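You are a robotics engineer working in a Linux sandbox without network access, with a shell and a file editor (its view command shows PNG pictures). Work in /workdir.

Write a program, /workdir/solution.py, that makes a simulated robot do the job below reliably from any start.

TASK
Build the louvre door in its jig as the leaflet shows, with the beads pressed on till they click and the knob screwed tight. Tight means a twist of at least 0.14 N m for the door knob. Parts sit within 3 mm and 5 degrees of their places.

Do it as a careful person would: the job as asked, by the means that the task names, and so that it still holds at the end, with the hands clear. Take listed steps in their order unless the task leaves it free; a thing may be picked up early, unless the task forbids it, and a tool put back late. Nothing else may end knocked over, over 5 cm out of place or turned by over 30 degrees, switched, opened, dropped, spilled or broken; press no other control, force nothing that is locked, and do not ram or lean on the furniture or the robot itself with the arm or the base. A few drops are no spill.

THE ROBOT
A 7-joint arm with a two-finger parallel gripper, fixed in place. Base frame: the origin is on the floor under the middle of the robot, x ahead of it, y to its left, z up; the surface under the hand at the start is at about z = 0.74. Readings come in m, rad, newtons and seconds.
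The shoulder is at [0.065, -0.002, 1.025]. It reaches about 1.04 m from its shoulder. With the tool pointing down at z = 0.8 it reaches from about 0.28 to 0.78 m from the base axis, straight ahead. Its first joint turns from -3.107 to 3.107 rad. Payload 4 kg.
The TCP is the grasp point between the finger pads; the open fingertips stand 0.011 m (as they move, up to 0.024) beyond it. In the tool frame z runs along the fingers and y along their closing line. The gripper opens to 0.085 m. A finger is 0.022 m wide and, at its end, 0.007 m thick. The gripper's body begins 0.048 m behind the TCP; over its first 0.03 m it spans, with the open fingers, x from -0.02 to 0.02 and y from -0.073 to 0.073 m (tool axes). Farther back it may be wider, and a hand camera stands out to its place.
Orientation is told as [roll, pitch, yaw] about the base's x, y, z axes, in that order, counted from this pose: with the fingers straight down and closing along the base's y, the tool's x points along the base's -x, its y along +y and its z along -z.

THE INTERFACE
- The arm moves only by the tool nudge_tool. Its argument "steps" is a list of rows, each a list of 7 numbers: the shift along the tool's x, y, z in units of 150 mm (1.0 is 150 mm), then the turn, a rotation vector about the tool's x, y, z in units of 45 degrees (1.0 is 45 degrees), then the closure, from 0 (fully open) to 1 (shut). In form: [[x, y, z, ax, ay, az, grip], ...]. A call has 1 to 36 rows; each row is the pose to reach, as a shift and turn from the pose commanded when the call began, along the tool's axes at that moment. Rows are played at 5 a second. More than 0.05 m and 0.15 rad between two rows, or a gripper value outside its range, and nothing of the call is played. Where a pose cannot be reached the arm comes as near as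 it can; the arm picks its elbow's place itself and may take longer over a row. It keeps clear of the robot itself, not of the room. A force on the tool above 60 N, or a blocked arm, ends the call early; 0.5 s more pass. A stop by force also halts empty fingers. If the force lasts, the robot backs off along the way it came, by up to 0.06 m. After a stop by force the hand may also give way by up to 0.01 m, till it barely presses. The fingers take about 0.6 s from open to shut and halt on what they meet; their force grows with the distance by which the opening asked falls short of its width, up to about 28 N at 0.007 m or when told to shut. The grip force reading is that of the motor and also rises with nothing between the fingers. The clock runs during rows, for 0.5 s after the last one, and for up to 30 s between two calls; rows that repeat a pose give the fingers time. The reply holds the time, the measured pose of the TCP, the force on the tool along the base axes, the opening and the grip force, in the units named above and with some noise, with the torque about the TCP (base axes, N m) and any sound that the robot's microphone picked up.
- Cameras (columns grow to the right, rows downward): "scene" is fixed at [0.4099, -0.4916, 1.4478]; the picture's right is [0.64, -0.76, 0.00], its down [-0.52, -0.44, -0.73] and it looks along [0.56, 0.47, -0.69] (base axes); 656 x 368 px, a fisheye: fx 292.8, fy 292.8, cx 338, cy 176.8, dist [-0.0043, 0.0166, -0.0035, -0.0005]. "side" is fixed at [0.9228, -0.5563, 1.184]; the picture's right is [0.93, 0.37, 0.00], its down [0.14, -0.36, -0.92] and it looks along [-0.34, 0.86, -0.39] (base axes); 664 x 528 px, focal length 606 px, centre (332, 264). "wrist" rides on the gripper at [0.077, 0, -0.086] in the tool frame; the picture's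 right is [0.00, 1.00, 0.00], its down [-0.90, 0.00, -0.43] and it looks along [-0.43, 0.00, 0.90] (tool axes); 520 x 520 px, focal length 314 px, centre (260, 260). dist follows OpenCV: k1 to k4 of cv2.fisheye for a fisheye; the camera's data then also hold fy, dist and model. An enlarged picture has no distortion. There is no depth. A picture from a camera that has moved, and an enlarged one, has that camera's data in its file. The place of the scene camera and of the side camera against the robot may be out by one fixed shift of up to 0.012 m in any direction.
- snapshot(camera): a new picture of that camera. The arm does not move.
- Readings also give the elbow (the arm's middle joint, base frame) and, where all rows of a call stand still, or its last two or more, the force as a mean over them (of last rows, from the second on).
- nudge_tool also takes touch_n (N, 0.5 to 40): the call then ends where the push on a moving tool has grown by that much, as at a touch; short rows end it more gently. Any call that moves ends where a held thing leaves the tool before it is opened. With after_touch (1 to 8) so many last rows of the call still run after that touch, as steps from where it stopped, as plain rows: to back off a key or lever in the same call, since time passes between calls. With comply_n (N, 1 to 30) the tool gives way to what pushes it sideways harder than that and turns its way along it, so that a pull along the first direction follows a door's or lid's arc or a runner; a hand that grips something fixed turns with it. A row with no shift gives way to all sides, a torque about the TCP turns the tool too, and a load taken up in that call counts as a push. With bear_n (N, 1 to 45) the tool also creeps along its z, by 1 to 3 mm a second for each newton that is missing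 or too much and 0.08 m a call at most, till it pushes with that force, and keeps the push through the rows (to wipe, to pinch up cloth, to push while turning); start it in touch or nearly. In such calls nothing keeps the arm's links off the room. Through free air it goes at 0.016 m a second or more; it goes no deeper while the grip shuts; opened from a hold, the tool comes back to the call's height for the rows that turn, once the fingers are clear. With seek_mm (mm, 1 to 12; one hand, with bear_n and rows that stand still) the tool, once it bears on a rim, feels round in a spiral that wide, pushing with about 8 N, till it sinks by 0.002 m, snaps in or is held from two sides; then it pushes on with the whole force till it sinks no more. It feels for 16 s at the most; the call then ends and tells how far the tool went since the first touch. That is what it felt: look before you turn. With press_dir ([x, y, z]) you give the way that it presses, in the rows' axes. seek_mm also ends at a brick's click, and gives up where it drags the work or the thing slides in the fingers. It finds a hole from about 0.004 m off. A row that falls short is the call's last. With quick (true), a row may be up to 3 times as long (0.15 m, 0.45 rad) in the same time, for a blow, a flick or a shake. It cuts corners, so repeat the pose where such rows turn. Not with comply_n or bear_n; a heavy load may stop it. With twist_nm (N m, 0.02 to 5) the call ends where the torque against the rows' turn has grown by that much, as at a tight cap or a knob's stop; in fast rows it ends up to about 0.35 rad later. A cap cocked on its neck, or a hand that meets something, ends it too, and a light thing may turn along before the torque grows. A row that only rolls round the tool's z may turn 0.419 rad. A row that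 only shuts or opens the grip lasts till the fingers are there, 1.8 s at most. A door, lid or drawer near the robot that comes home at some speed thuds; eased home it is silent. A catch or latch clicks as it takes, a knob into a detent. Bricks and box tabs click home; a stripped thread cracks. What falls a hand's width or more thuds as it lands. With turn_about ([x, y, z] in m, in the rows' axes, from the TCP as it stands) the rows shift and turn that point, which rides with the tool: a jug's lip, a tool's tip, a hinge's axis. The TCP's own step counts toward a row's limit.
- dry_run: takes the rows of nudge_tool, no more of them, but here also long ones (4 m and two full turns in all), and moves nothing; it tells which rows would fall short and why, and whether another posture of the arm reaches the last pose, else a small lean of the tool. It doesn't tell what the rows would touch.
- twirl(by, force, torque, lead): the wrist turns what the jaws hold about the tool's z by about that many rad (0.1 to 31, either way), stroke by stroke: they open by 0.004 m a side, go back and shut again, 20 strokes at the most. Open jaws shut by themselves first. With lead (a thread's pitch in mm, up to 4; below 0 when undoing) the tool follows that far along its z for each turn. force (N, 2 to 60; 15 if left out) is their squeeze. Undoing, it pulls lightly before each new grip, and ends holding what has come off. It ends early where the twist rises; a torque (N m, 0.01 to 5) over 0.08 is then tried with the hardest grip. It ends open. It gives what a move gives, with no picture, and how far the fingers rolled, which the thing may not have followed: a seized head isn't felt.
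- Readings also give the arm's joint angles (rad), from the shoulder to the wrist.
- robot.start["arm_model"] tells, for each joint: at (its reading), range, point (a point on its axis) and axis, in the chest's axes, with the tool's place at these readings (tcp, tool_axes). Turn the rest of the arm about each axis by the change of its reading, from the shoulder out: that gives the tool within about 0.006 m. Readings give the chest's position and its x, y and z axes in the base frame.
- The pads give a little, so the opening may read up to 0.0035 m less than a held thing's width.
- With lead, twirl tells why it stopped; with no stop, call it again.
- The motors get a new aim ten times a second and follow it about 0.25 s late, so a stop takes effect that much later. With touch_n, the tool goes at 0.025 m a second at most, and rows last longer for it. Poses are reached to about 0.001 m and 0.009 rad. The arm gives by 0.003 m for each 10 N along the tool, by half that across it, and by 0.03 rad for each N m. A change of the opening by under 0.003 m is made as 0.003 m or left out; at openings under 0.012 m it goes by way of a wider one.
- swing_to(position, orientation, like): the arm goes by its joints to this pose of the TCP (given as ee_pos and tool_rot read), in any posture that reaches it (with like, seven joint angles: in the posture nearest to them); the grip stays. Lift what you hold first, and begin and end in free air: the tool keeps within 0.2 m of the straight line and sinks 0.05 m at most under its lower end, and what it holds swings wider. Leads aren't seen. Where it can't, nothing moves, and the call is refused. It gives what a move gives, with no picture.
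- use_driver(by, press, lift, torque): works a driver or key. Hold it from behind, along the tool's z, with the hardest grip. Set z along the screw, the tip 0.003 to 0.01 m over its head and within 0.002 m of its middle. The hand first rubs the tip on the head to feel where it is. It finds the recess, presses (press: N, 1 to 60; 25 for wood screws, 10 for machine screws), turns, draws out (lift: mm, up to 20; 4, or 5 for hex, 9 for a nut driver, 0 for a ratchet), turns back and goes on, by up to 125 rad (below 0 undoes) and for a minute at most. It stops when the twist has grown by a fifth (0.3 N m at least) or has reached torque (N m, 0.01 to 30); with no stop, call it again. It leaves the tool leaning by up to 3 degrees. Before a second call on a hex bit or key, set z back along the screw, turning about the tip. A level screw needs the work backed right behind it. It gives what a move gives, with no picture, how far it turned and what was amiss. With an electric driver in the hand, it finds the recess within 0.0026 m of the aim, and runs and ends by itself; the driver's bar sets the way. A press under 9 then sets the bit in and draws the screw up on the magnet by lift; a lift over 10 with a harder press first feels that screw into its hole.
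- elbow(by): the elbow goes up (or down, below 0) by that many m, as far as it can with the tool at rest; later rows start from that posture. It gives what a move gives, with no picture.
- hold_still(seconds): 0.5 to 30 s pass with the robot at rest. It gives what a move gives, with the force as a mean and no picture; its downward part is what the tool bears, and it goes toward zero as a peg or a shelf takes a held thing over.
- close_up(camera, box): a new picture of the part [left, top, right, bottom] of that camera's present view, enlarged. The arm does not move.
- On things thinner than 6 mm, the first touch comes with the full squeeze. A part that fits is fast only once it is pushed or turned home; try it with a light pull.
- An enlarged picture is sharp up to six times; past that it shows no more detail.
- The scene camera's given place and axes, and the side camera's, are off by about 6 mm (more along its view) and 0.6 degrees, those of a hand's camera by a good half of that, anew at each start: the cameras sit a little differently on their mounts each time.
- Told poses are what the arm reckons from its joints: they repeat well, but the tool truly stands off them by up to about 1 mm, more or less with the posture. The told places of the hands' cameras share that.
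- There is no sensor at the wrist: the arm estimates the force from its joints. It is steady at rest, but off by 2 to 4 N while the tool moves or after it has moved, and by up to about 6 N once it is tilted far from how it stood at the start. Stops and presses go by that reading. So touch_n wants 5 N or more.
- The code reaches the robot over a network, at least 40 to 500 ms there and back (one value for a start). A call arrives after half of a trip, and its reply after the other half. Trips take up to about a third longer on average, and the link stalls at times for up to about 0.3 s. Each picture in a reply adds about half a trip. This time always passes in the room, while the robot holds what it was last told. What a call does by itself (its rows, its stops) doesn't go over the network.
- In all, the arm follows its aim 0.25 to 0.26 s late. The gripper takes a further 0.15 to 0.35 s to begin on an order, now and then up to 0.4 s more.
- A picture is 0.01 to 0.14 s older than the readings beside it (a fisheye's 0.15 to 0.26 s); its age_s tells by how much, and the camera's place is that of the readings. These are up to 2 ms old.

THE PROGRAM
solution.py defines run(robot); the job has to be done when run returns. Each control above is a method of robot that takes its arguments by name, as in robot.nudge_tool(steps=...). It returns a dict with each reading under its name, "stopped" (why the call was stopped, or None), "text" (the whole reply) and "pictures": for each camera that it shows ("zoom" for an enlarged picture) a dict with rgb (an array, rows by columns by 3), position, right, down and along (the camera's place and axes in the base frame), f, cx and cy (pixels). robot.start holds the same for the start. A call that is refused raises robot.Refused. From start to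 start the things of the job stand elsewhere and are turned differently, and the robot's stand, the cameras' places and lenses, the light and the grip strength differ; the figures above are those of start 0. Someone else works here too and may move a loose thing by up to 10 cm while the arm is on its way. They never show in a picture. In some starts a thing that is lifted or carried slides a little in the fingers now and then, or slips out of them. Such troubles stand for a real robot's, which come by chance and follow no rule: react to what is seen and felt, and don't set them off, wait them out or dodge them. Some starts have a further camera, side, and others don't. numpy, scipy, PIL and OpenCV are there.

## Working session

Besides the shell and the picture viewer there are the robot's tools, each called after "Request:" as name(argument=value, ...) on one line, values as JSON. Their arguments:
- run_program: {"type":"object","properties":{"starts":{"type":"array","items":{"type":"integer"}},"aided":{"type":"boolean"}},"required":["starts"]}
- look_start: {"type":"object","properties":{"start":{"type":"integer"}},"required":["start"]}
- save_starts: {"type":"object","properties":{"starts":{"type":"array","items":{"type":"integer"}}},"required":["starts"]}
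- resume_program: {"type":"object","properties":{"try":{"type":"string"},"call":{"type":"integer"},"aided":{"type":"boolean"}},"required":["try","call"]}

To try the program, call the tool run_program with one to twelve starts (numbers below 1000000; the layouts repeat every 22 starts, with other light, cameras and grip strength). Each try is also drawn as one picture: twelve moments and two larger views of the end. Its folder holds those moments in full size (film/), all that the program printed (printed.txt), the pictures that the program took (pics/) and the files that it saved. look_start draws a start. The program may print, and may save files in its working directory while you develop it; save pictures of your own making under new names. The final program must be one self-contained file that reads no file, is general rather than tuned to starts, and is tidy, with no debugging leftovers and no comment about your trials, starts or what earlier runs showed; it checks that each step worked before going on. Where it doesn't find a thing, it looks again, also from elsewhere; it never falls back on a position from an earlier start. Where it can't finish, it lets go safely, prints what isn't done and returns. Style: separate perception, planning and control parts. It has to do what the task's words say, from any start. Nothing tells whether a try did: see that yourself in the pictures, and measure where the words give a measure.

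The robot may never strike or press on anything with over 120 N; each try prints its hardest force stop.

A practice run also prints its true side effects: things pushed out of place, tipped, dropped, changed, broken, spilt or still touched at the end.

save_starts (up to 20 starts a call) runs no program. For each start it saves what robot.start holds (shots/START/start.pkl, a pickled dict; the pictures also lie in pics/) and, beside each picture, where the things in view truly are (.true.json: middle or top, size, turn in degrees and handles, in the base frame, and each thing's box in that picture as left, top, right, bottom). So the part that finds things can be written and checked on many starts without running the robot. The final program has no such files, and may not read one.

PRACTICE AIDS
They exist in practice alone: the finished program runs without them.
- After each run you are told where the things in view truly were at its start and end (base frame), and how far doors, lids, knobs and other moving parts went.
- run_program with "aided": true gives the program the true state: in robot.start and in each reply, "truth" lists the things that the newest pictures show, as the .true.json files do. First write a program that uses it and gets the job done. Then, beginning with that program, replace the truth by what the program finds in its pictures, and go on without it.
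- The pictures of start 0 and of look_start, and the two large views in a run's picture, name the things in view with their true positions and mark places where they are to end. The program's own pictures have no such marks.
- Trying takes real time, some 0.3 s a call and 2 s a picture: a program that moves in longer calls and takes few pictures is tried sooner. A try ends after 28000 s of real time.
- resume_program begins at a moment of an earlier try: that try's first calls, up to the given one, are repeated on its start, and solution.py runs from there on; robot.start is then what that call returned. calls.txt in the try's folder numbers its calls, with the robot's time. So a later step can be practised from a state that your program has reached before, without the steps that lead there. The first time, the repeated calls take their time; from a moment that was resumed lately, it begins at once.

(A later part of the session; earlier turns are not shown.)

```bash
cd /workdir && ls && ls dev dev/src && wc -l dev/src/* && cat dev/src/00_head.py dev/src/10_kit.py
```

```text
dev
pics
runs
shots
solution.py
start0
tmp
dev:
build.py
lib0.py
prog.py
src
sub.py
tails
tr.sh
truth.py
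viz.py

dev/src:
00_head.py
10_kit.py
20_perception.py
22_fit.py
24_scene.py
30_planning.py
32_grips.py
40_control.py
50_lookout.py
52_handler.py
54_builder.py
  135 dev/src/00_head.py
   78 dev/src/10_kit.py
  224 dev/src/20_perception.py
  173 dev/src/22_fit.py
   54 dev/src/24_scene.py
  117 dev/src/30_planning.py
  122 dev/src/32_grips.py
  114 dev/src/40_control.py
  103 dev/src/50_lookout.py
  104 dev/src/52_handler.py
  161 dev/src/54_builder.py
 1385 total
"""Builds the louvre door in its jig: stiles, rails, pegs, slats, beads and knob.

Lengths are in millimetres, angles in degrees, forces in newtons and poses are 4 x 4 matrices.
Each part has its x along its length and its z up, and is gripped across its y.
The jig's x runs to the robot's right, its y away from the robot, and z = 0 is the top of its board.

Sections: geometry, the kit, perception, planning, control, the job.
"""
import itertools
import re

import cv2
import numpy as np
from scipy.ndimage import gaussian_filter1d
from scipy.optimize import least_squares
from scipy.spatial import ConvexHull, cKDTree
from scipy.spatial.transform import Rotation


class Setback(Exception):
    """A step has not worked out."""


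# ======================================================================================
# Geometry
# ======================================================================================

def frame(position=(0, 0, 0), axes=np.eye(3)):
    pose = np.eye(4)
    pose[:3, :3], pose[:3, 3] = axes, position
    return pose


def shift(x=0.0, y=0.0, z=0.0):
    return frame((x, y, z))


def turn(x=0.0, y=0.0, z=0.0):
    """The rotation with this rotation vector."""
    return frame(axes=Rotation.from_rotvec([x, y, z], degrees=True).as_matrix())


def offset(six):
    return shift(*six[:3]) @ turn(*six[3:])


def difference(start, end):
    """The six numbers for which start @ offset(six) is end."""
    step = inv(start) @ end
    return np.r_[step[:3, 3], Rotation.from_matrix(step[:3, :3]).as_rotvec(degrees=True)]


def inv(pose):
    return frame(-pose[:3, :3].T @ pose[:3, 3], pose[:3, :3].T)


def apply(pose, points):
    return np.asarray(points, float) @ pose[:3, :3].T + pose[:3, 3]


def norm(vectors):
    return np.linalg.norm(vectors, axis=-1)


def heading(vector):
    return np.degrees(np.arctan2(vector[1], vector[0]))


def wrap(angle, period=360):
    return (angle + period / 2) % period - period / 2


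def sin(angle):
    return np.sin(np.radians(angle))


def ramp(values, zero, one):
    return np.clip((values - zero) / (one - zero), 0, 1)


def grid(*axes):
    return np.array(list(itertools.product(*axes)), float)


def span(low, high, step):
    return np.linspace(low, high, int(np.ceil(abs(high - low) / step)) + 1)


def box(x, y, z):
    """Corners of a box; each argument is a (low, high) pair or a half size."""
    return grid(*[(-side, side) if np.isscalar(side) else side for side in (x, y, z)])


def lathe(*profile, centre=(0, 0)):
    """Corners of a round body about z with this profile of (radius, z) pairs."""
    angles = np.radians(np.arange(0, 360, 12))
    return np.array([(centre[0] + r * np.cos(a), centre[1] + r * np.sin(a), z) for r, z in profile for a in angles])


class Shape:
    """A rigid body made of convex solids, with the round spots and notch edges on its top."""

    def __init__(self, name, solids, spots=(), notches=(), extras=()):
        self.name = name
        self.solids = list(solids)      # these give the outline in a picture
        self.spots = list(spots)        # (centre, radius, +1 if bright or -1 if dark)
        self.notches = list(notches)    # (start, end, direction of the darker side)
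        self.pieces = (*solids, *extras)
        self.planes = [np.unique(ConvexHull(piece).equations.round(5), axis=0) for piece in self.pieces]
        corners = np.vstack(self.pieces)
        self.low, self.high = corners.min(0), corners.max(0)
        self.width = self.high[1] - self.low[1]

    def distance(self, points):
        """A lower bound of each point's distance from the body; negative inside."""
        return np.min([(points @ p[:, :3].T + p[:, 3]).max(1) for p in self.planes], axis=0)

    def skin(self, step=15):
        """Points on the boxes round the body's solids."""
        points = []
        for solid in self.pieces:
            inside = grid(*[span(a, b, step) for a, b in zip(solid.min(0), solid.max(0))])
            points.append(inside[((inside == solid.min(0)) | (inside == solid.max(0))).any(1)])
        return np.vstack(points)


class Thing:
    """A shape at a pose in the base frame."""

    def __init__(self, shape, pose):
        self.shape, self.pose = shape, pose

    @property
    def position(self):
        return self.pose[:3, 3]
# ======================================================================================
# The kit and the hand
# ======================================================================================

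TABLE_Z = 740.0
BOARD = 12.0                            # thickness of the jig's board
STILE_Y, RAIL_X = 88.0, 147.0           # middles of the stiles and rails in the jig
SLOT_X = 10.2 + 26.0 * np.arange(-4, 5)  # middles of the slots' mouths along a stile
PIN_X, PIN_Y = 90.0, 9.5                # a bead's pins on a stile, y towards the slots
STUD_Y = -13.0
BEAD_ROLL = 36.0                        # how a bead leans that lies on its pins and on one edge
SLOT_DEPTH = 33.6                       # from a slot's mouth to its bottom, at 45 degrees


def stile_shape(name, side):
    """A stile with its slots towards `side` (+1 or -1 along y); z = 0 is its underside."""
    spots = [((x, 0, 15), 4.25, -1) for x in (-RAIL_X, RAIL_X)]
    spots += [((x, side * PIN_Y, 30), 2.75, -1) for x in (-PIN_X, PIN_X)]
    notches = []
    for x in SLOT_X:
        notches.append(((x - 5.45, side * 15, 30), (x - 5.45, side * 21, 30), (1, 0, 0)))
        notches.append(((x - 4.5, side * 14, 30), (x + 2, side * 14, 30), (0, side, 0)))
    stud = [lathe((3, 30), (3, 42), centre=(0, STUD_Y))] if side > 0 else []
    return Shape(name, [box(168, 22, (0, 15)), box(126, 22, (0, 30))], spots, notches, stud)


KNOB_STILE = stile_shape('knob stile', 1)
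PLAIN_STILE = stile_shape('plain stile', -1)
RAIL = Shape('rail', [box(110, 21, (15, 30)), box(66, 21, (0, 30))],
             spots=[((x, 0, 30), 4.25, -1) for x in (-STILE_Y, STILE_Y)])
PEG = Shape('peg', [lathe((3, 0), (4, 1.5), (4, 40.5), (3, 42))])
SLAT = Shape('slat', [np.vstack([box(73.5, 3, (1.5, 28.5)), box(73.5, 1.5, (0, 30))])])
BEAD = Shape('bead', [box(125, 12, (0, 8))], extras=[lathe((2.5, -7), (2.5, 0), centre=(x, 0)) for x in (-PIN_X, PIN_X)])
KNOB = Shape('knob', [lathe((9, 0), (9, 2), (7.8, 9)), lathe((8, 12), (16, 17.5), (16, 28), (14.8, 29.5), (8, 31.4), (1, 32))])

JIG = Shape('jig', [box(195, 136.5, (-BOARD, 0))], extras=[box(116, 65.6, (0, 3))],
            spots=[((sx * x, sy * y, 10.1), 3.0, 1)
                   for x, y in ((138.4, 120.4), (178.4, 80.4)) for sx in (-1, 1) for sy in (-1, 1)])
FENCES = Shape('fences', [box(157, (110.4, 129), (0, 10)), box(157, (-129, -110.4), (0, 10)),
                          box((168.4, 187), 99, (0, 10)), box((-187, -168.4), 99, (0, 10))])
RACK = Shape('slat rack', [box(62, 122, (0, 24))])
BLOCK = Shape('peg block', [box(32, 32, (0, 18))])
REST = Shape('bead rest', [box(65, 41, (0, 5)), box((55, 65), 41, (0, 12)), box((-65, -55), 41, (0, 12))])
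LEAFLET = Shape('leaflet', [np.vstack([box(212, (0, 190), (0, 4)), box(212, (142, 152), (270, 278))])])
PEG_HOLES = grid((-18, 18), (-18, 18))
RACK_Y = 26.0 * np.arange(-4, 5)

CAMERA_MOUNT = shift(76.7, 0, -86) @ turn(y=-25.5) @ turn(z=90)
FULL_GAP = 85.0


def fingertip(gap):
    """How far the fingertips stand beyond the TCP at this opening."""
    return 24.2 - 57 * (1 - np.sqrt(1 - ((gap / 2 - 5.5) / 57) ** 2))


def finger_solids(gap):
    """Pads, their backing, the links and the palm, in the tool frame."""
    half, tip = gap / 2, fingertip(gap)
    finger = [box(12, (half, half + 8.5), (tip - 38, tip + 1)),
              box(10, (half + 2, half + 15), (tip - 38, tip - 4)),
              np.vstack([box(18, (half + 1.5, half + 15), (tip - 50, tip - 38)), box(18, (8, 21), (-82, -74))]),
              np.vstack([box(10, (half + 8, half + 35), (tip - 56, tip - 40)), box(10, (50, 75), (-90, -73))])]
    return finger + [solid * (1, -1, 1) for solid in finger] + [box(20, 28, (-80, -50.5))]


def hand_points(gap):
    """Points on the outside of the hand, its camera and the wrist, in the tool frame."""
    half, tip = gap / 2, fingertip(gap)
    pad = grid((-11, -5.5, 0, 5.5, 11), (half, half + 7.5), (tip, tip - 6, tip - 12, tip - 24))
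    backing = grid((-9, 0, 9), [half + 14], (tip - 5, tip - 12, tip - 24))
    links = grid((-19, 0, 19), (half + 8, half + 16), [tip - 37])
    elbows = np.vstack([grid((-9, 9), [half + 34], (tip - 41, tip - 52)), grid((-9, 9), [74], (-74, -90))])
    finger = np.vstack([pad, backing, links, elbows])
    boxes = [box(20, 20, (-75, -48)), box((-66, -38), 19, (-110, -64)), box((62, 104), 22, (-110, -72)),
             box((45, 95), 46, (-170, -125))]
    wrist = lathe(*[(47, z) for z in (-90, -130, -170, -220, -270, -320)])[::3]
    return np.vstack([finger, finger * (1, -1, 1), *boxes, wrist])
```

```bash
cd /workdir && cat dev/src/20_perception.py dev/src/22_fit.py
```

```text
# ======================================================================================
# Perception
# ======================================================================================

class Optics:
    """What has been learnt about the hand camera: its error of mounting and its colours."""

    def __init__(self):
        self.mount_error = np.eye(4)
        self.table_colour = None


class View:
    """One picture of the hand camera."""

    def __init__(self, picture, gap, optics):
        self.rgb = np.ascontiguousarray(picture['rgb'][..., :3])
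        self.focal, self.centre = picture['f'], np.array([picture['cx'], picture['cy']]) - 0.5
        axes = Rotation.from_matrix(np.column_stack([picture[k] for k in ('right', 'down', 'along')])).as_matrix()
        self.told = frame(1000 * np.asarray(picture['position']), axes)
        self.optics = optics
        self.hidden = np.zeros(self.rgb.shape[:2], np.uint8)
        for solid in finger_solids(gap):
            self.paint(self.hidden, self.pixels(apply(inv(CAMERA_MOUNT @ optics.mount_error), solid)))
        self.hidden[[0, 1, -2, -1]] = self.hidden[:, [0, 1, -2, -1]] = 1

    @property
    def pose(self):
        return self.told @ self.optics.mount_error

    @property
    def hand(self):
        """The pose of the tool when the picture was taken."""
        return self.told @ inv(CAMERA_MOUNT)

    def pixels(self, local):
        return self.focal * local[..., :2] / np.maximum(local[..., 2:], 5) + self.centre

    def project(self, points):
        return self.pixels(apply(inv(self.pose), points))

    def scale(self, points):
        """Pixels per millimetre at these points."""
        return self.focal / np.maximum(apply(inv(self.pose), points)[..., 2], 5)

    def sample(self, pixels, image=None, border=0):
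        flat = np.asarray(pixels, np.float32).reshape(-1, pixels.shape[-2], 2)
        image = self.rgb.astype(np.float32) if image is None else image
        values = cv2.remap(image, flat, None, cv2.INTER_LINEAR, borderValue=(border,) * 4)
        return values.reshape(pixels.shape[:-1] + image.shape[2:])

    def covered(self, screens=()):
        """The mask of the pixels that the hand or these things take up."""
        mask = self.hidden.copy()
        for thing in screens:
            for solid in thing.shape.solids:
                corners = apply(thing.pose, solid)
                self.paint(mask, self.project(corners), 1 + 0.8 * self.scale(corners.mean(0)))
        return mask

    @staticmethod
    def paint(mask, pixels, margin=0):
        hull = cv2.convexHull(np.clip(pixels, -30000, 30000).round().astype(np.int32))
        cv2.fillConvexPoly(mask, hull, 1)
        if margin:
            cv2.polylines(mask, [hull], True, 1, int(min(2 * margin + 1, 200)))


# ---- materials and the plan view -----------------------------------------------------

MATERIALS = ('table', 'wood', 'walnut', 'steel', 'brass', 'paper', 'light')


def log_colour(view):
    red, green, blue = cv2.split(np.log(cv2.GaussianBlur(view.rgb.astype(np.float32), (0, 0), 0.7) + 6))
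    return np.dstack([red - green, blue - green, green])


def is_green(colours):
    return (colours[..., 0] < -0.07) & (colours[..., 1] < 0) & (colours[..., 2] > 4)


def table_colour(views):
    """The median colour of the green table top, or None where too little of it shows."""
    colours = np.vstack([log_colour(view)[view.hidden == 0][::7] for view in views])
    green = colours[is_green(colours)]
    return np.median(green, axis=0) if len(green) > 1500 else None


def materials(view):
    """For each pixel, how much it looks like each of MATERIALS (0 to 1)."""
    reference, own = view.optics.table_colour.copy(), table_colour([view])
    if own is not None:
        reference[2] = own[2]
    warm, blue, light = cv2.split((log_colour(view) - reference).astype(np.float32))
    yellow = warm - blue + 0.2 * ramp(view.rgb[..., 0].astype(np.float32), 245, 253) * ramp(blue, 0.02, -0.03)
    bright = ramp(light, -0.2, 0.02)
    return np.dstack([ramp(warm, 0.17, 0.09) * ramp(abs(blue), 0.15, 0.09) * ramp(light, -1.2, -0.9),
                      ramp(yellow, 0.28, 0.38) * bright,
                      ramp(warm, 0.17, 0.27) * ramp(light, 0.05, -0.08) * ramp(blue, -0.2, -0.1),
                      ramp(blue, 0.1, 0.16) * ramp(warm, 0.32, 0.25),
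                      ramp(blue, -0.25, -0.38) * ramp(light, -0.3, 0),
                      ramp(yellow, 0.36, 0.3) * ramp(warm, 0.1, 0.17) * bright,
                      ramp(light, -0.8, 0.6)]).astype(np.float32)


class PlanView:
    """The materials that some pictures show in a level plane, seen as from straight above."""

    CELL = 2.0

    def __init__(self, views, height, low, high, screens=()):
        self.height, self.origin = height, np.asarray(low[:2], float)
        x, y = np.meshgrid(*[np.arange(a, b, self.CELL) for a, b in zip(low[:2], high[:2])])
        points = np.dstack([x, y, np.full_like(x, height)])
        total, weights = np.zeros(x.shape + (len(MATERIALS),), np.float32), np.zeros(x.shape, np.float32)
        for view in views:
            if not hasattr(view, 'materials'):
                view.materials = materials(view)
            pixels, eye = view.project(points), view.pose[:3, 3]
            steepness = (eye[2] - height) / norm(points - eye)
            weight = (view.sample(pixels, view.covered(screens), 1) == 0) * (steepness > 0.5) * steepness ** 12
            total += weight[..., None] * np.dstack([view.sample(pixels, view.materials[..., :4].copy()),
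                                                    view.sample(pixels, view.materials[..., 4:].copy())])
            weights += weight
        self.layers = {name: total[..., k] / np.maximum(weights, 1e-9) for k, name in enumerate(MATERIALS)}
        self.layers['seen'] = (weights > 0).astype(np.float32)

    def cells(self, points):
        return (np.asarray(points)[..., :2] - self.origin) / self.CELL

    def places(self, mask, stride=2):
        return np.argwhere(mask[::stride, ::stride])[:, ::-1] * stride * self.CELL + self.origin

    def erase(self, thing, margin=2):
        """Takes a thing that is already known out of the plan."""
        mask = np.zeros(self.layers['seen'].shape, np.uint8)
        View.paint(mask, self.cells(apply(thing.pose, box(*zip(thing.shape.low, thing.shape.high)))), margin / self.CELL)
        for name in ('wood', 'walnut', 'brass', 'paper'):
            self.layers[name][mask > 0] = 0

    def scores(self, pattern, places, yaws):
        """How well the pattern matches at each yaw (rows) and place (columns)."""
        result = np.zeros((len(yaws), len(places)), np.float32)
        cells = self.cells(places).astype(np.float32)
        for row, yaw in zip(result, yaws):
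            axes = turn(z=yaw)[:2, :2] / self.CELL
            for layer, weight, points in pattern.zones:
                where = cells[:, None] + (points @ axes.T).astype(np.float32)
                row += weight * cv2.remap(self.layers[layer], where, None, cv2.INTER_LINEAR).mean(1)
        return result

    def refine(self, pattern, place, yaw, step):
        """The best (score, level pose at the table's height) near this place and yaw."""
        places, yaws = place + grid(span(-5, 5, 1), span(-5, 5, 1)), yaw + np.linspace(-step, step, 9)
        scores = self.scores(pattern, places, yaws)
        row, column = np.unravel_index(scores.argmax(), scores.shape)
        return scores.max(), shift(*places[column], TABLE_Z) @ turn(z=yaws[row])

    def find(self, pattern, count, within):
        """The best matches of a pattern as (score, pose)."""
        layer, _, points = pattern.zones[0]
        places = self.places(within & (cv2.blur(self.layers[layer], (pattern.blur, pattern.blur)) > 0.15))[:30000]
        step = min(pattern.period, np.degrees(5 / norm(points).max()))
        yaws = np.arange(0, pattern.period, step)
        if not len(places):
            return []
        scores, found = self.scores(pattern, places, yaws), []
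        while len(found) < count and scores.max() > 0.7 * pattern.least:
            left, matches = scores.max(0), []
            for _ in range(12):
                best = left.argmax()
                matches.append(self.refine(pattern, places[best], yaws[scores[:, best].argmax()], step))
                left[norm(places - places[best]) < 10] = 0
            score, pose = max(matches, key=lambda match: match[0])
            if score < pattern.least:
                break
            found.append((score, pose))
            local = apply(inv(pose), np.c_[places, np.full(len(places), TABLE_Z)])[:, :2]
            scores[:, (abs(local) < abs(points).max(0) + 10).all(1)] = 0
        return found


class Pattern:
    """How a thing looks from above: zones of (layer, weight, points), the first of them its body."""

    def __init__(self, height, period, least, blur, *zones):
        self.height, self.period, self.least, self.blur, self.zones = height, period, least, blur, zones


def bar_pattern(layer, height, length, width, least):
    """A bar of this half length and half width with something else around it."""
    along, across = span(6 - length, length - 6, 12), span(4 - width, width - 4, 12)
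    return Pattern(height, 180, least, 5, (layer, 0.6, grid(along, across)),
                   (layer, 0.4, grid((4 - length, length - 4), across)),
                   (layer, -0.5, grid(along, (-width - 6, width + 6))),
                   (layer, -0.5, grid((-length - 7, length + 7), across)))


def ring(radius, count=12, centres=((0, 0),)):
    angles = np.arange(count) * 2 * np.pi / count
    return np.vstack([centre + radius * np.c_[np.cos(angles), np.sin(angles)] for centre in np.asarray(centres)])


JIG_PATTERN = Pattern(15, 180, 0.5, 15, ('steel', 0.5, grid(span(-110, 110, 28), span(-58, 58, 29))),
                      ('steel', 0.5, np.vstack([grid(span(-120, 120, 30), (-120, 120)), grid((-178, 178), span(-60, 60, 20))])),
                      ('steel', -1, np.vstack([grid(span(-120, 120, 30), (-73, 73)), grid((-126, 126), span(-60, 60, 20))])))
STILE_PATTERN = bar_pattern('wood', 26, 168, 20, 0.55)
RAIL_PATTERN = bar_pattern('wood', 30, 110, 21, 0.55)
BEAD_PATTERN = bar_pattern('walnut', 17, 125, 12, 0.5)
RACK_PATTERN = Pattern(41, 180, 0.55, 15, ('wood', 0.3, grid(span(-40, 40, 20), RACK_Y)),
                       ('wood', 0.8, grid((-69, 69), RACK_Y)), ('wood', -0.8, grid((-69, 69), RACK_Y[1:] - 13)),
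                       ('wood', -0.4, grid((-79, 79), RACK_Y)))
BLOCK_PATTERN = Pattern(18, 90, 0.6, 9, ('wood', 0.6, np.vstack([ring(8, 4), ring(18, 4), ring(28, 4), box(28, 28, 0)[::2, :2]])),
                        ('wood', 0.4, np.vstack([grid((-29, 29), (-6, 6)), grid((-6, 6), (-29, 29))])),
                        ('wood', -1, np.vstack([grid((-36, 36), span(-28, 28, 14)), grid(span(-28, 28, 14), (-36, 36))])))
REST_PATTERN = Pattern(10, 180, 0.4, 15, ('wood', 0.5, grid((-60, 60), span(-36, 36, 8))),
                       ('table', -0.8, grid(span(-60, 60, 20), span(-37, 37, 18))),
                       ('table', 0.4, grid((-71, 71), span(-36, 36, 8))), ('table', 0.4, grid(span(-60, 60, 20), (-47, 47))))
KNOB_PATTERN = Pattern(24, 30, 0.55, 3, ('wood', 0.5, np.vstack([ring(5), ring(12)])), ('brass', 0.6, ring(11)),
                       ('wood', -0.7, ring(22, 24)), ('paper', -1, ring(30, 24)))
LEAFLET_PATTERN = Pattern(0, 360, 0.55, 3, ('paper', 0.8, grid(span(-200, 200, 16), [5])),
                          ('paper', -0.8, grid(span(-200, 200, 16), [-5])),
                          ('paper', 0.2, grid((-204, 204), (4, 8))), ('paper', -0.2, grid((-222, 222), (0, 4))))
# ---- fitting a shape to the edges in pictures ----------------------------------------

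OUTLINE, NOTCH, SPOT = range(3)


def along_edges(view, pose, starts, ends, pitch=6):
    """Points along these edges of a shape: (points, their edge's index, share of a full sample)."""
    length = norm(view.project(apply(pose, ends)) - view.project(apply(pose, starts)))
    counts = np.clip(np.round(length / pitch), 1, 300).astype(int)
    edge = np.repeat(np.arange(len(starts)), counts)
    part = np.concatenate([(np.arange(n) + 0.5) / n for n in counts])
    return starts[edge] + part[:, None] * (ends - starts)[edge], edge, np.minimum(length / pitch, 1)[edge]


def normals_in_picture(view, pose, starts, ends, beside):
    """Unit normals of these edges in the picture, pointing away from the points `beside` them."""
    a, b, c = (view.project(apply(pose, points)) for points in (starts, ends, beside))
    normals = (b - a)[:, ::-1] * (1, -1) / np.maximum(norm(b - a), 1e-9)[:, None]
    return normals * np.where(((c - a) * normals).sum(1) > 0, -1, 1)[:, None]


class Edges:
    """Samples of the edges that a shape at some pose should show in one picture."""

    def __init__(self, view, shape, pose, covered, above=-np.inf):
        self.view = view
        groups = self.outline(shape, pose) + self.marks(shape, pose)
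        points, normals, weights, kinds = (np.concatenate(column) for column in zip(*groups))
        pixels = view.project(apply(pose, points))
        clear = view.sample(pixels[:, None] + normals[:, None] * [[-2], [0], [2]], covered, 1).max(1) == 0
        clear &= points[:, 2] > above
        self.points, self.normals, self.weights, self.kinds = points[clear], normals[clear], weights[clear], kinds[clear]
        self.pixels = pixels[clear]
        self.scale = view.scale(apply(pose, self.points))
        self.covered = covered

    def outline(self, shape, pose):
        hulls, groups = [], []
        for solid in shape.solids:
            pixels = self.view.project(apply(pose, solid))
            starts = solid[cv2.convexHull(pixels.astype(np.float32), returnPoints=False).ravel()]
            ends = np.roll(starts, -1, axis=0)
            normals = normals_in_picture(self.view, pose, starts, ends, np.tile(solid.mean(0), (len(starts), 1)))
            hulls.append((starts, ends, normals, (normals * self.view.project(apply(pose, starts))).sum(1)))
        for own in hulls:
            points, edge, weights = along_edges(self.view, pose, own[0], own[1])
            outside = self.view.project(apply(pose, points)) + 0.5 * own[2][edge]
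            keep = np.ones(len(points), bool)
            for other in hulls:
                keep &= (outside @ other[2].T > other[3]).any(1)
            groups.append((points[keep], own[2][edge][keep], weights[keep], np.full(keep.sum(), OUTLINE)))
        return groups

    def marks(self, shape, pose):
        """Notches and the rims of spots; their normals point to the brighter side."""
        if apply(inv(pose), self.view.pose[:3, 3])[2] < shape.high[2] + 20:
            return []
        lines = [(NOTCH, a, b, np.add(a, dark)) for a, b, dark in shape.notches]
        for centre, radius, sign in shape.spots:
            rim = centre + np.c_[ring(radius / np.cos(np.pi / 24), 24), np.zeros(24)]
            lines += [(SPOT, a, b, a + sign * (a - centre)) for a, b in zip(rim, np.roll(rim, -1, axis=0))]
        if not lines:
            return []
        kinds, starts, ends, darker = (np.array(column) for column in zip(*lines))
        points, edge, weights = along_edges(self.view, pose, starts, ends, pitch=3)
        return [(points, normals_in_picture(self.view, pose, starts, ends, darker)[edge], weights, kinds[edge])]

    def responses(self, reach):
        """Offsets along the normals (pixels), and how much each looks like the edge expected."""
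        half = np.ceil(reach * np.median(self.scale) + 1.5)
        steps = np.arange(-half - 4, half + 4.1, 0.5)
        across = self.pixels[:, None] + self.normals[:, None] * steps[:, None]
        tangents = self.normals[:, None, ::-1] * (1, -1)
        colours = np.mean([self.view.sample(across + k * tangents) for k in (-1.2, 0, 1.2)], axis=0)
        slope = 2 * gaussian_filter1d(colours, 2, axis=1, order=1)
        inside = np.roll(gaussian_filter1d(colours, 2, axis=1), 5, axis=1) + 6
        warm = np.log(inside[..., 0] / inside[..., 2]) - self.view.optics.table_colour[:2] @ (1, -1)
        response = np.where((self.kinds == OUTLINE)[:, None], norm(slope) * (0.2 + 0.8 * ramp(warm, 0.1, 0.25)),
                            np.maximum(slope.sum(2), 0) / np.sqrt(3))
        response /= 20 + gaussian_filter1d(colours.mean(2), 4, axis=1) / 8
        response *= self.view.sample(across, self.covered, 1) == 0
        return steps[8:-8], response[:, 8:-8]

    def measure(self, reach):
        """Finds for each sample the edge within `reach` millimetres of it."""
        self.targets = self.strength = np.zeros(len(self.points))
        if not len(self.points):
            return self
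        steps, response = self.responses(reach)
        peaks = (response >= np.roll(response, 1, 1)) & (response > np.roll(response, -1, 1))
        peaks[:, [0, -1]] = False
        merit = peaks * np.sqrt(response) * np.exp(-0.7 * (steps / steps[-1]) ** 2)
        rows, best = np.arange(len(merit)), np.clip(merit.argmax(1), 1, len(steps) - 2)
        before, peak, after = (response[rows, best + k] for k in (-1, 0, 1))
        found = steps[best] + 0.25 * np.clip((after - before) / np.maximum(2 * peak - before - after, 1e-6), -1, 1)
        self.targets = (self.pixels * self.normals).sum(1) + found
        self.strength = ramp(peak, 0.07, 0.3) * (merit.max(1) > 0)
        return self

    def misses(self, pose):
        """Distances (mm) of the samples from the edges found, were the shape at this pose."""
        return ((self.view.project(apply(pose, self.points)) * self.normals).sum(1) - self.targets) / self.scale

    def residuals(self, pose, tolerance):
        """The misses, weighted so that a least-squares fit heeds far-off edges little."""
        spread = np.hypot(tolerance, 0.35 / self.scale)
        misses = self.misses(pose) / spread
        weight = self.weights * self.strength * np.where(self.kinds == SPOT, 2, 1)
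        return np.sign(misses) * np.sqrt(weight * np.log1p(misses ** 2))

    def agreement(self, pose):
        """For each sample, whether a clear edge lies where the pose has it."""
        return ramp(self.strength, 0.1, 0.4) * (abs(self.misses(pose)) < np.hypot(0.45, 0.9 / self.scale))


class Fit:
    """The pose at which a shape matches some pictures best, starting from a guess.

    `freedom` tells how far each of the pose's six numbers may be off, in the shape's own axes about `pivot`.
    `screens` are things that hide it, and only what is `above` a height of the shape is taken to show.
    """

    def __init__(self, views, shape, guess, freedom, reach=4.0, screens=(), pivot=(0, 0, 0), above=-np.inf):
        self.shape, self.pose = shape, guess
        freedom, amounts = np.asarray(freedom, float), np.zeros(6)
        covers = [view.covered(screens) for view in views]
        about, back = guess @ shift(*pivot), inv(shift(*pivot))

        def posed(values):
            return about @ offset(values * freedom) @ back

        for step in (reach, reach, reach / 2, min(reach / 2, 1.2), 0.7, 0.5):
            self.edges = [Edges(v, shape, self.pose, c, above).measure(step) for v, c in zip(views, covers)]
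            amounts = least_squares(
                lambda values: np.concatenate([values] + [e.residuals(posed(values), step / 4) for e in self.edges]),
                amounts, method='lm', max_nfev=60, diff_step=None).x
            self.pose = posed(amounts)
        self.weights = np.concatenate([e.weights for e in self.edges])
        self.kinds = np.concatenate([e.kinds for e in self.edges])
        self.agreed = np.concatenate([e.agreement(self.pose) for e in self.edges])

    def support(self, *kinds):
        """The share of the edges in view (of these kinds) that the pictures bear out."""
        weights = self.weights * (np.isin(self.kinds, kinds) if kinds else 1)
        return float(weights @ self.agreed / (weights.sum() + 3))


def best_fit(views, guesses, freedom, **options):
    """The best of the fits that start from these things."""
    fits = [Fit(views, guess.shape, guess.pose, freedom, **options) for guess in guesses]
    return max(fits, key=lambda fit: fit.support() + fit.support(NOTCH, SPOT))


def calibrate(views, guess):
    """Finds the camera's error of mounting from pictures of the empty jig; returns the jig's pose and the fit's error."""
    optics = views[0].optics
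    poses = [Fit([view], JIG, guess, (8, 8, 3, 1, 1, 2), reach=8).pose for view in views]
    freedom, values = np.array([4, 4, 4, 0.5, 0.5, 0.5, 10, 10, 1, 0.05, 0.05, 3]), np.zeros(12)
    for reach in (1.5, 0.8):
        edges = [Edges(view, JIG, pose, view.hidden).measure(reach) for view, pose in zip(views, poses)]

        def residuals(values, tolerance):
            optics.mount_error = offset((values * freedom)[:6])
            pose = guess @ offset((values * freedom)[6:])
            return np.concatenate([3 * values] + [e.residuals(pose, tolerance) * np.where(e.kinds == SPOT, 1, 0.4)
                                                  for e in edges])

        for tolerance in (5, 0.5):
            values = least_squares(residuals, values, args=(tolerance,), method='lm').x
        residuals(values, 1)
        poses = [guess @ offset((values * freedom)[6:])] * len(views)
    misses = np.concatenate([e.misses(poses[0])[e.strength > 0.3] for e in edges])
    return poses[0], np.median(abs(misses)) if len(misses) > 100 else np.inf
```

```bash
cd /workdir && cat dev/src/24_scene.py dev/src/30_planning.py dev/src/32_grips.py
```

```text
# ---- finding the things on the table -------------------------------------------------

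def table_outline(views):
    """The corners of the table top."""
    plan = PlanView(views, TABLE_Z, (-500, -1300), (1400, 1300))
    green = cv2.morphologyEx((plan.layers['table'] > 0.7).astype(np.uint8), cv2.MORPH_OPEN, np.ones((5, 5)))
    count, labels, stats, _ = cv2.connectedComponentsWithStats(cv2.dilate(green, np.ones((9, 9))))
    if count < 2:
        raise Setback('the table is not in view')
    top = plan.places((labels == 1 + stats[1:, cv2.CC_STAT_AREA].argmax()) & (green > 0))
    return cv2.boxPoints(cv2.minAreaRect(top.astype(np.float32))).astype(float)


def search(views, pattern, count, table, known=(), near=None, radius=330):
    """Level poses at which these pictures show the pattern on the table, leaving out what is known."""
    low, high = table.min(0) - 40, table.max(0) + 40
    if near is not None:
        low, high = near[:2] - radius, near[:2] + radius
    plan = PlanView(views, TABLE_Z + pattern.height, low, high, [t for t in known if t.shape is LEAFLET])
    within = np.zeros(plan.layers['seen'].shape, np.uint8)
    View.paint(within, plan.cells(table + 0.06 * (table.mean(0) - table)))
    for thing in known:
        if thing.shape is not LEAFLET:
            plan.erase(thing)
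    return [pose for _, pose in plan.find(pattern, count, within > 0)]


def shows_table(view):
    """Whether the green table top shows in the middle third of the picture."""
    return is_green(np.array_split(log_colour(view), 3, axis=1)[1]).mean() > 0.06


def clutter(views, table, known):
    """Places on the table that are neither bare nor taken up by a known thing."""
    plans = [PlanView([view], TABLE_Z, table.min(0), table.max(0)) for view in views]
    taken = np.max([plan.layers['table'] for plan in plans], axis=0) < 0.5
    places = plans[0].places(cv2.erode(taken.astype(np.uint8), np.ones((5, 5))), 4)
    for thing in known:
        local = apply(inv(thing.pose), np.c_[places, np.full(len(places), TABLE_Z)])
        places = places[((local < thing.shape.low - 12) | (local > thing.shape.high + 12))[:, :2].any(1)]
    return places


def ways_to_lie(shape, pose):
    """What a part may be that a pattern has found at this level pose."""
    if shape in (KNOB_STILE, PLAIN_STILE):
        return [Thing(stile, pose @ shift(x) @ turn(z=yaw))
                for stile in (KNOB_STILE, PLAIN_STILE) for yaw in (0, 180) for x in (-4, 4)]
    if shape is BEAD:
        return [Thing(shape, pose @ shift(0, 4 * sin(roll), z) @ turn(x=roll))
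                for z, roll in ((12, 0), (7, 0), (7, BEAD_ROLL), (7, -BEAD_ROLL))]
    if shape in (KNOB, BLOCK):
        return [Thing(shape, pose @ shift(x, y)) for x, y in ((0, 0), *ring(4, 4))]
    return [Thing(shape, pose)]
# ======================================================================================
# Planning
# ======================================================================================

SHOULDER = np.array([60.0, 0.0, 1025.0])
UPPER_ARM, FOREARM, HAND = 420.8, 314.3, 309.5
DOWNWARD = turn(x=180)                  # the tool pointing down, its camera towards +x


def polar(pose):
    """A pose as azimuth, radius and height about the shoulder, the tool's lean (two numbers) and its twist."""
    away = pose[:3, 3] - SHOULDER
    axes = turn(z=-heading(away)) @ frame(axes=pose[:3, :3])
    hinge = np.cross((0, 0, -1), axes[:3, 2])
    lean = hinge / max(norm(hinge), 1e-9) * np.degrees(np.arctan2(norm(hinge), -axes[2, 2]))
    return np.array([heading(away), norm(away[:2]), pose[2, 3], *lean[:2], heading((turn(*-lean) @ axes)[:2, 0])])


def from_polar(values):
    azimuth, radius, height, lean_x, lean_y, twist = values
    return (shift(*SHOULDER[:2]) @ turn(z=azimuth) @ shift(radius, 0, height)
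            @ turn(lean_x, lean_y) @ turn(z=twist) @ DOWNWARD)


def reachable(pose, slack=6.0):
    """Whether the arm gets there with its elbow up and no joint at its end."""
    wrist = pose[:3, 3] - HAND * pose[:3, 2] - SHOULDER
    distance = norm(wrist)
    if not 270 < distance < UPPER_ARM + FOREARM - slack or norm(wrist[:2]) < 215:
        return False
    bend = np.arccos((FOREARM ** 2 + distance ** 2 - UPPER_ARM ** 2) / (2 * FOREARM * distance))
    forearm = turn(z=heading(wrist)) @ turn(y=np.degrees(bend - np.arcsin(wrist[2] / distance)))
    return forearm[:3, 0] @ pose[:3, 2] > np.cos(np.radians(114 - slack / 3)) and abs(polar(pose)[5]) < 150


def steps_between(start, end, length, angle):
    step = difference(start, end)
    return max(norm(step[:3]) / length, norm(step[3:]) / angle)


def straight(start, end, length, angle=5.0):
    """Poses along the straight way, without its start."""
    count = max(1, int(np.ceil(steps_between(start, end, length, angle))))
    return [start @ offset(difference(start, end) * k / count) for k in range(1, count + 1)]


def sweep(stations, length=42.0, angle=6.5):
    """Poses along the way through these polar stations, starting and ending gently."""
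    fine = [a + (b - a) * t for a, b in zip(stations, stations[1:]) for t in np.arange(10) / 10] + [stations[-1]]
    poses = [from_polar(values) for values in fine]
    way = np.cumsum([0] + [steps_between(a, b, length, angle) + 1e-6 for a, b in zip(poses, poses[1:])])
    count = int(np.ceil(way[-1])) + 2
    pace = np.minimum(np.minimum(np.arange(1, count + 1), np.arange(count, 0, -1)) / 3 + 1 / 6, 1)
    marks = np.cumsum(pace) / pace.sum() * way[-1]
    return [from_polar([np.interp(mark, way, column) for column in np.array(fine).T]) for mark in marks]


class World:
    """What is known to stand on the table."""

    def __init__(self):
        self.things = []
        self.table = None               # the corners of its top
        self.clutter = None             # places on it where something unknown stands

    def all(self, *shapes):
        return [thing for thing in self.things if thing.shape in shapes]

    def add(self, shape, pose):
        self.things.append(Thing(shape, pose))
        return self.things[-1]

    def bare(self, points):
        """How far these points keep from the table's edge and from the clutter, seen from above."""
        sides = ConvexHull(self.table).equations
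        inside = -(points[:, :2] @ sides[:, :2].T + sides[:, 2]).max()
        return min(inside, cKDTree(self.clutter).query(points[:, :2])[0].min()) if inside > 0 else inside

    def clearance(self, points, ignore=(), table=True):
        """How far these points keep from the table and the things on it (50 at the most)."""
        least = min(50.0, points[:, 2].min() - TABLE_Z) if table else 50.0
        for thing in self.things:
            if thing not in ignore:
                local = apply(inv(thing.pose), points)
                local = local[((local > thing.shape.low - least) & (local < thing.shape.high + least)).all(1)]
                if len(local):
                    least = min(least, thing.shape.distance(local).min())
        return least

    def route(self, start, twist, goal, body, ignore=()):
        """The lowest clear way for these points of the tool frame; `twist` is the last joint's angle."""
        first, last = polar(start), polar(goal)
        first[5] = twist + wrap(first[5] - twist)
        needed = min([14.0] + [self.clearance(apply(pose, body), ignore) - 1.5 for pose in (start, goal)])
        if self.clearance(apply(goal, body), ignore) < 1:
            raise Setback('the place to go to is taken')
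        ways = [[first, last]]
        for lean, rise, radius in itertools.product((1, 0.5, 0), (0, 25, 60, 120, 200, 300), (1000, 620, 520, 420, 330)):
            top = max(first[2], last[2]) + rise
            turning = [np.r_[end[0], min(end[1], radius), top, lean * end[3:5], end[5]] for end in (first, last)]
            ways.append([first, *turning, last])
        for stations in ways:
            if all((abs(first[5]) > 145 or reachable(pose, 1)) and self.clearance(apply(pose, body), ignore) >= needed
                   for pose in sweep(stations, 20, 4)):
                return sweep(stations)
        raise Setback('no clear way')

    def viewpoint(self, target, distance, yaw, gap, lean=0.0, slant=10.0, tilt=0.0):
        """A clear tool pose from which the camera sees the target, `slant` degrees off the tool's axis."""
        azimuth = heading(target - SHOULDER)
        for more, farther, aside in itertools.product((0, 8, 16, 24, 32, 42, 52), (0, 50), (0, 180, 90, -90)):
            axes = turn(z=azimuth) @ turn(y=-lean - more) @ turn(z=yaw + aside - azimuth) @ turn(y=tilt) @ DOWNWARD
            ray = (distance + farther) * np.array([-np.sin(np.radians(slant)), 0, np.cos(np.radians(slant))])
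            pose = shift(*target) @ axes @ shift(*-(ray + CAMERA_MOUNT[:3, 3]))
            if reachable(pose, 12) and self.clearance(apply(pose, hand_points(gap))) > 18:
                return pose
        raise Setback('no place to look from')
# ---- grips ---------------------------------------------------------------------------

def upright(thing):
    return thing.pose[2, 2] > 0.97


def stance(thing):
    """The frame in which a part is gripped (level under its middle, x along it) and its width in that frame."""
    if upright(thing):
        return thing.pose, thing.shape.width
    level = shift(*thing.position) @ turn(z=heading(thing.pose[:3, 2 if thing.shape in (PEG, KNOB) else 0]))
    corners = apply(inv(level) @ thing.pose, np.vstack(thing.shape.solids))
    low, high = corners.min(0), corners.max(0)
    return level @ shift(*(low + high)[:2] / 2, low[2]), high[1] - low[1]


class Grip:
    """A way to take a part: the tool's pose in the part's frame, and the opening to come in with."""

    def __init__(self, attitude, width, place, low, play, yaw, pitch, roll, skew):
        self.width, self.opening = width, width + play
        tips = low + 11 * abs(sin(pitch)) + (self.opening / 2 + 7) * abs(sin(roll))
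        tool = (shift(place, 0, tips) @ turn(z=yaw + skew) @ turn(x=roll) @ turn(y=pitch) @ DOWNWARD
                @ shift(z=-fingertip(width)))
        self.pose = inv(attitude) @ tool
        self.grasp = inv(tool) @ shift(place) @ turn(z=skew) @ shift(-place) @ attitude     # the part in the shut hand


class Hold:
    """How a kind of part is taken. The best values come first in each list."""

    def __init__(self, places, lows, plays, lift, yaws=(0, 180), pitches=(0, 10, 20)):
        self.places = places            # along the part
        self.lows = lows                # height of the fingertips over its underside
        self.plays = plays              # by how much the fingers open wider than the part
        self.lift, self.yaws, self.pitches = lift, yaws, pitches

    def grips(self, rough):
        """(cost, arguments of Grip), the cheapest first. Rough grips only serve to move a part to a better spot."""
        def either(*sizes):
            return sorted({sign * size for size in sizes for sign in (1, -1)})

        leans = itertools.product(either(*self.pitches), [0], [0])
        if rough:
            leans = itertools.product(either(*range(0, 71, 10)), either(0, 9, 18), either(0, 12, 24))
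        options = itertools.product(self.places, self.lows if rough else self.lows[:1], self.plays, self.yaws, leans)
        return sorted((abs(place) / 30 + 1.5 * self.lows.index(low) + 0.5 * self.plays.index(play)
                       + abs(pitch) / 12 + abs(roll) / 5 + abs(skew) / 8, (place, low, play, yaw, pitch, roll, skew))
                      for place, low, play, yaw, (pitch, roll, skew) in options)


ALL_ROUND = tuple(range(0, 360, 45))
STILE_HOLD = Hold((0, -20, 20, -40, 40, -65, 65), (14, 6, 24), (20, 12, 5, 30), 45)
HOLDS = {KNOB_STILE: STILE_HOLD, PLAIN_STILE: STILE_HOLD,
         RAIL: Hold((0, -25, 25, -50, 50, -70, 70), (14, 6), (20, 10, 32), 45),
         PEG: Hold((0,), (30,), (14, 8), 35, ALL_ROUND),
         SLAT: Hold((0, -15, 15), (21,), (9, 7), 40),
         BEAD: Hold((-28, 28, -50, 50, -75, 75, -100, 100), (1.5, -3), (16, 9, 28), 30),
         KNOB: Hold((0,), (15,), (20, 10), 30, ALL_ROUND, [0])}
BACK_OFF = 50.0                         # how far from a grip the hand stops for a last look
LEAD = 45.0                             # from how far a part is brought to its goal, at the most


def choose_grip(world, thing, goals=None):
    """The best (grip, goal) that takes a part to one of these poses; without goals, any grip that lifts it."""
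    hold, best = HOLDS[thing.shape], (np.inf, None, None)
    level, width = stance(thing)
    for cost, arguments in hold.grips(rough=goals is None):
        if cost > best[0]:
            break
        grip = Grip(inv(level) @ thing.pose, width, *arguments)
        tool, hand = thing.pose @ grip.pose, hand_points(grip.opening)
        if not (reachable(tool) and reachable(shift(z=hold.lift) @ tool, 2) and reachable(tool @ shift(z=-BACK_OFF))):
            continue
        ways = [apply(tool @ shift(z=-back), hand) for back in (0, 12, 25, BACK_OFF)]
        room = min(world.clearance(np.vstack(ways), [thing]), thing.shape.distance(apply(grip.pose, hand)).min())
        if room < 0.6:
            continue
        cost += 3 * ramp(room, 5, 1) + (polar(tool)[5] / 110) ** 2
        for goal in [None] if goals is None else goals:
            total = cost
            if goal is not None:
                there, over = goal @ grip.pose, goal @ shift(z=LEAD) @ grip.pose
                if not (reachable(there) and reachable(over)) or world.clearance(apply(there, hand_points(width)), [thing]) < 0:
                    continue
                total += (polar(there)[5] / 110) ** 2
            if total < best[0]:
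                best = (total, grip, goal)
    return best[1:]


def table_spots(world, thing, grasp):
    """Poses on the bare table for a part, as high and as tilted as it is now; the handiest first."""
    tool, body = thing.pose @ inv(grasp), thing.shape.skin()
    options = []
    for azimuth, radius, twist in grid(range(-80, 101, 6), (640, 580, 520, 460, 700), (0, 30, -30, 60, -60, 90, -90)):
        pose = from_polar([azimuth, radius, tool[2, 3], 0, 0, 0]) @ inv(DOWNWARD)
        pose = pose @ turn(z=twist - heading(tool[:3, 1]) - 90) @ frame(axes=tool[:3, :3]) @ grasp
        outline = apply(pose, body)
        room = min(world.clearance(outline, [thing], table=False), world.bare(outline))
        if room > 12:
            options.append((abs(radius - 620) / 60 + abs(twist) / 45 + (45 - min(room, 45)) / 6, len(options), pose))
    return [pose for _, _, pose in sorted(options)]


def rest_spots(world, thing):
    """Poses on the bead rest for a bead that leans as it does now."""
    attitude = inv(stance(thing)[0]) @ thing.pose
    poses = [rest.pose @ shift(0, y, 12.2) @ turn(z=yaw) @ attitude
             for rest in world.all(REST) for y in (0, 24, -24) for yaw in (0, 180)]
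    body = BEAD.skin()
    return [pose for pose in poses if world.clearance(apply(pose, body), [thing, *world.all(REST)], table=False) > 8]


def choose_spot(world, thing, grip):
    """Where the hand can leave a part so as to take it anew in a better way."""
    for pose in rest_spots(world, thing) if thing.shape is BEAD else table_spots(world, thing, grip.grasp):
        there = pose @ inv(grip.grasp)
        if (reachable(there) and reachable(shift(z=25) @ there) and reachable(there @ shift(z=-BACK_OFF))
                and world.clearance(apply(there, hand_points(grip.width + 18)), [thing]) > 0.5):
            return pose
    raise Setback(f'no free spot for the {thing.shape.name}')
```

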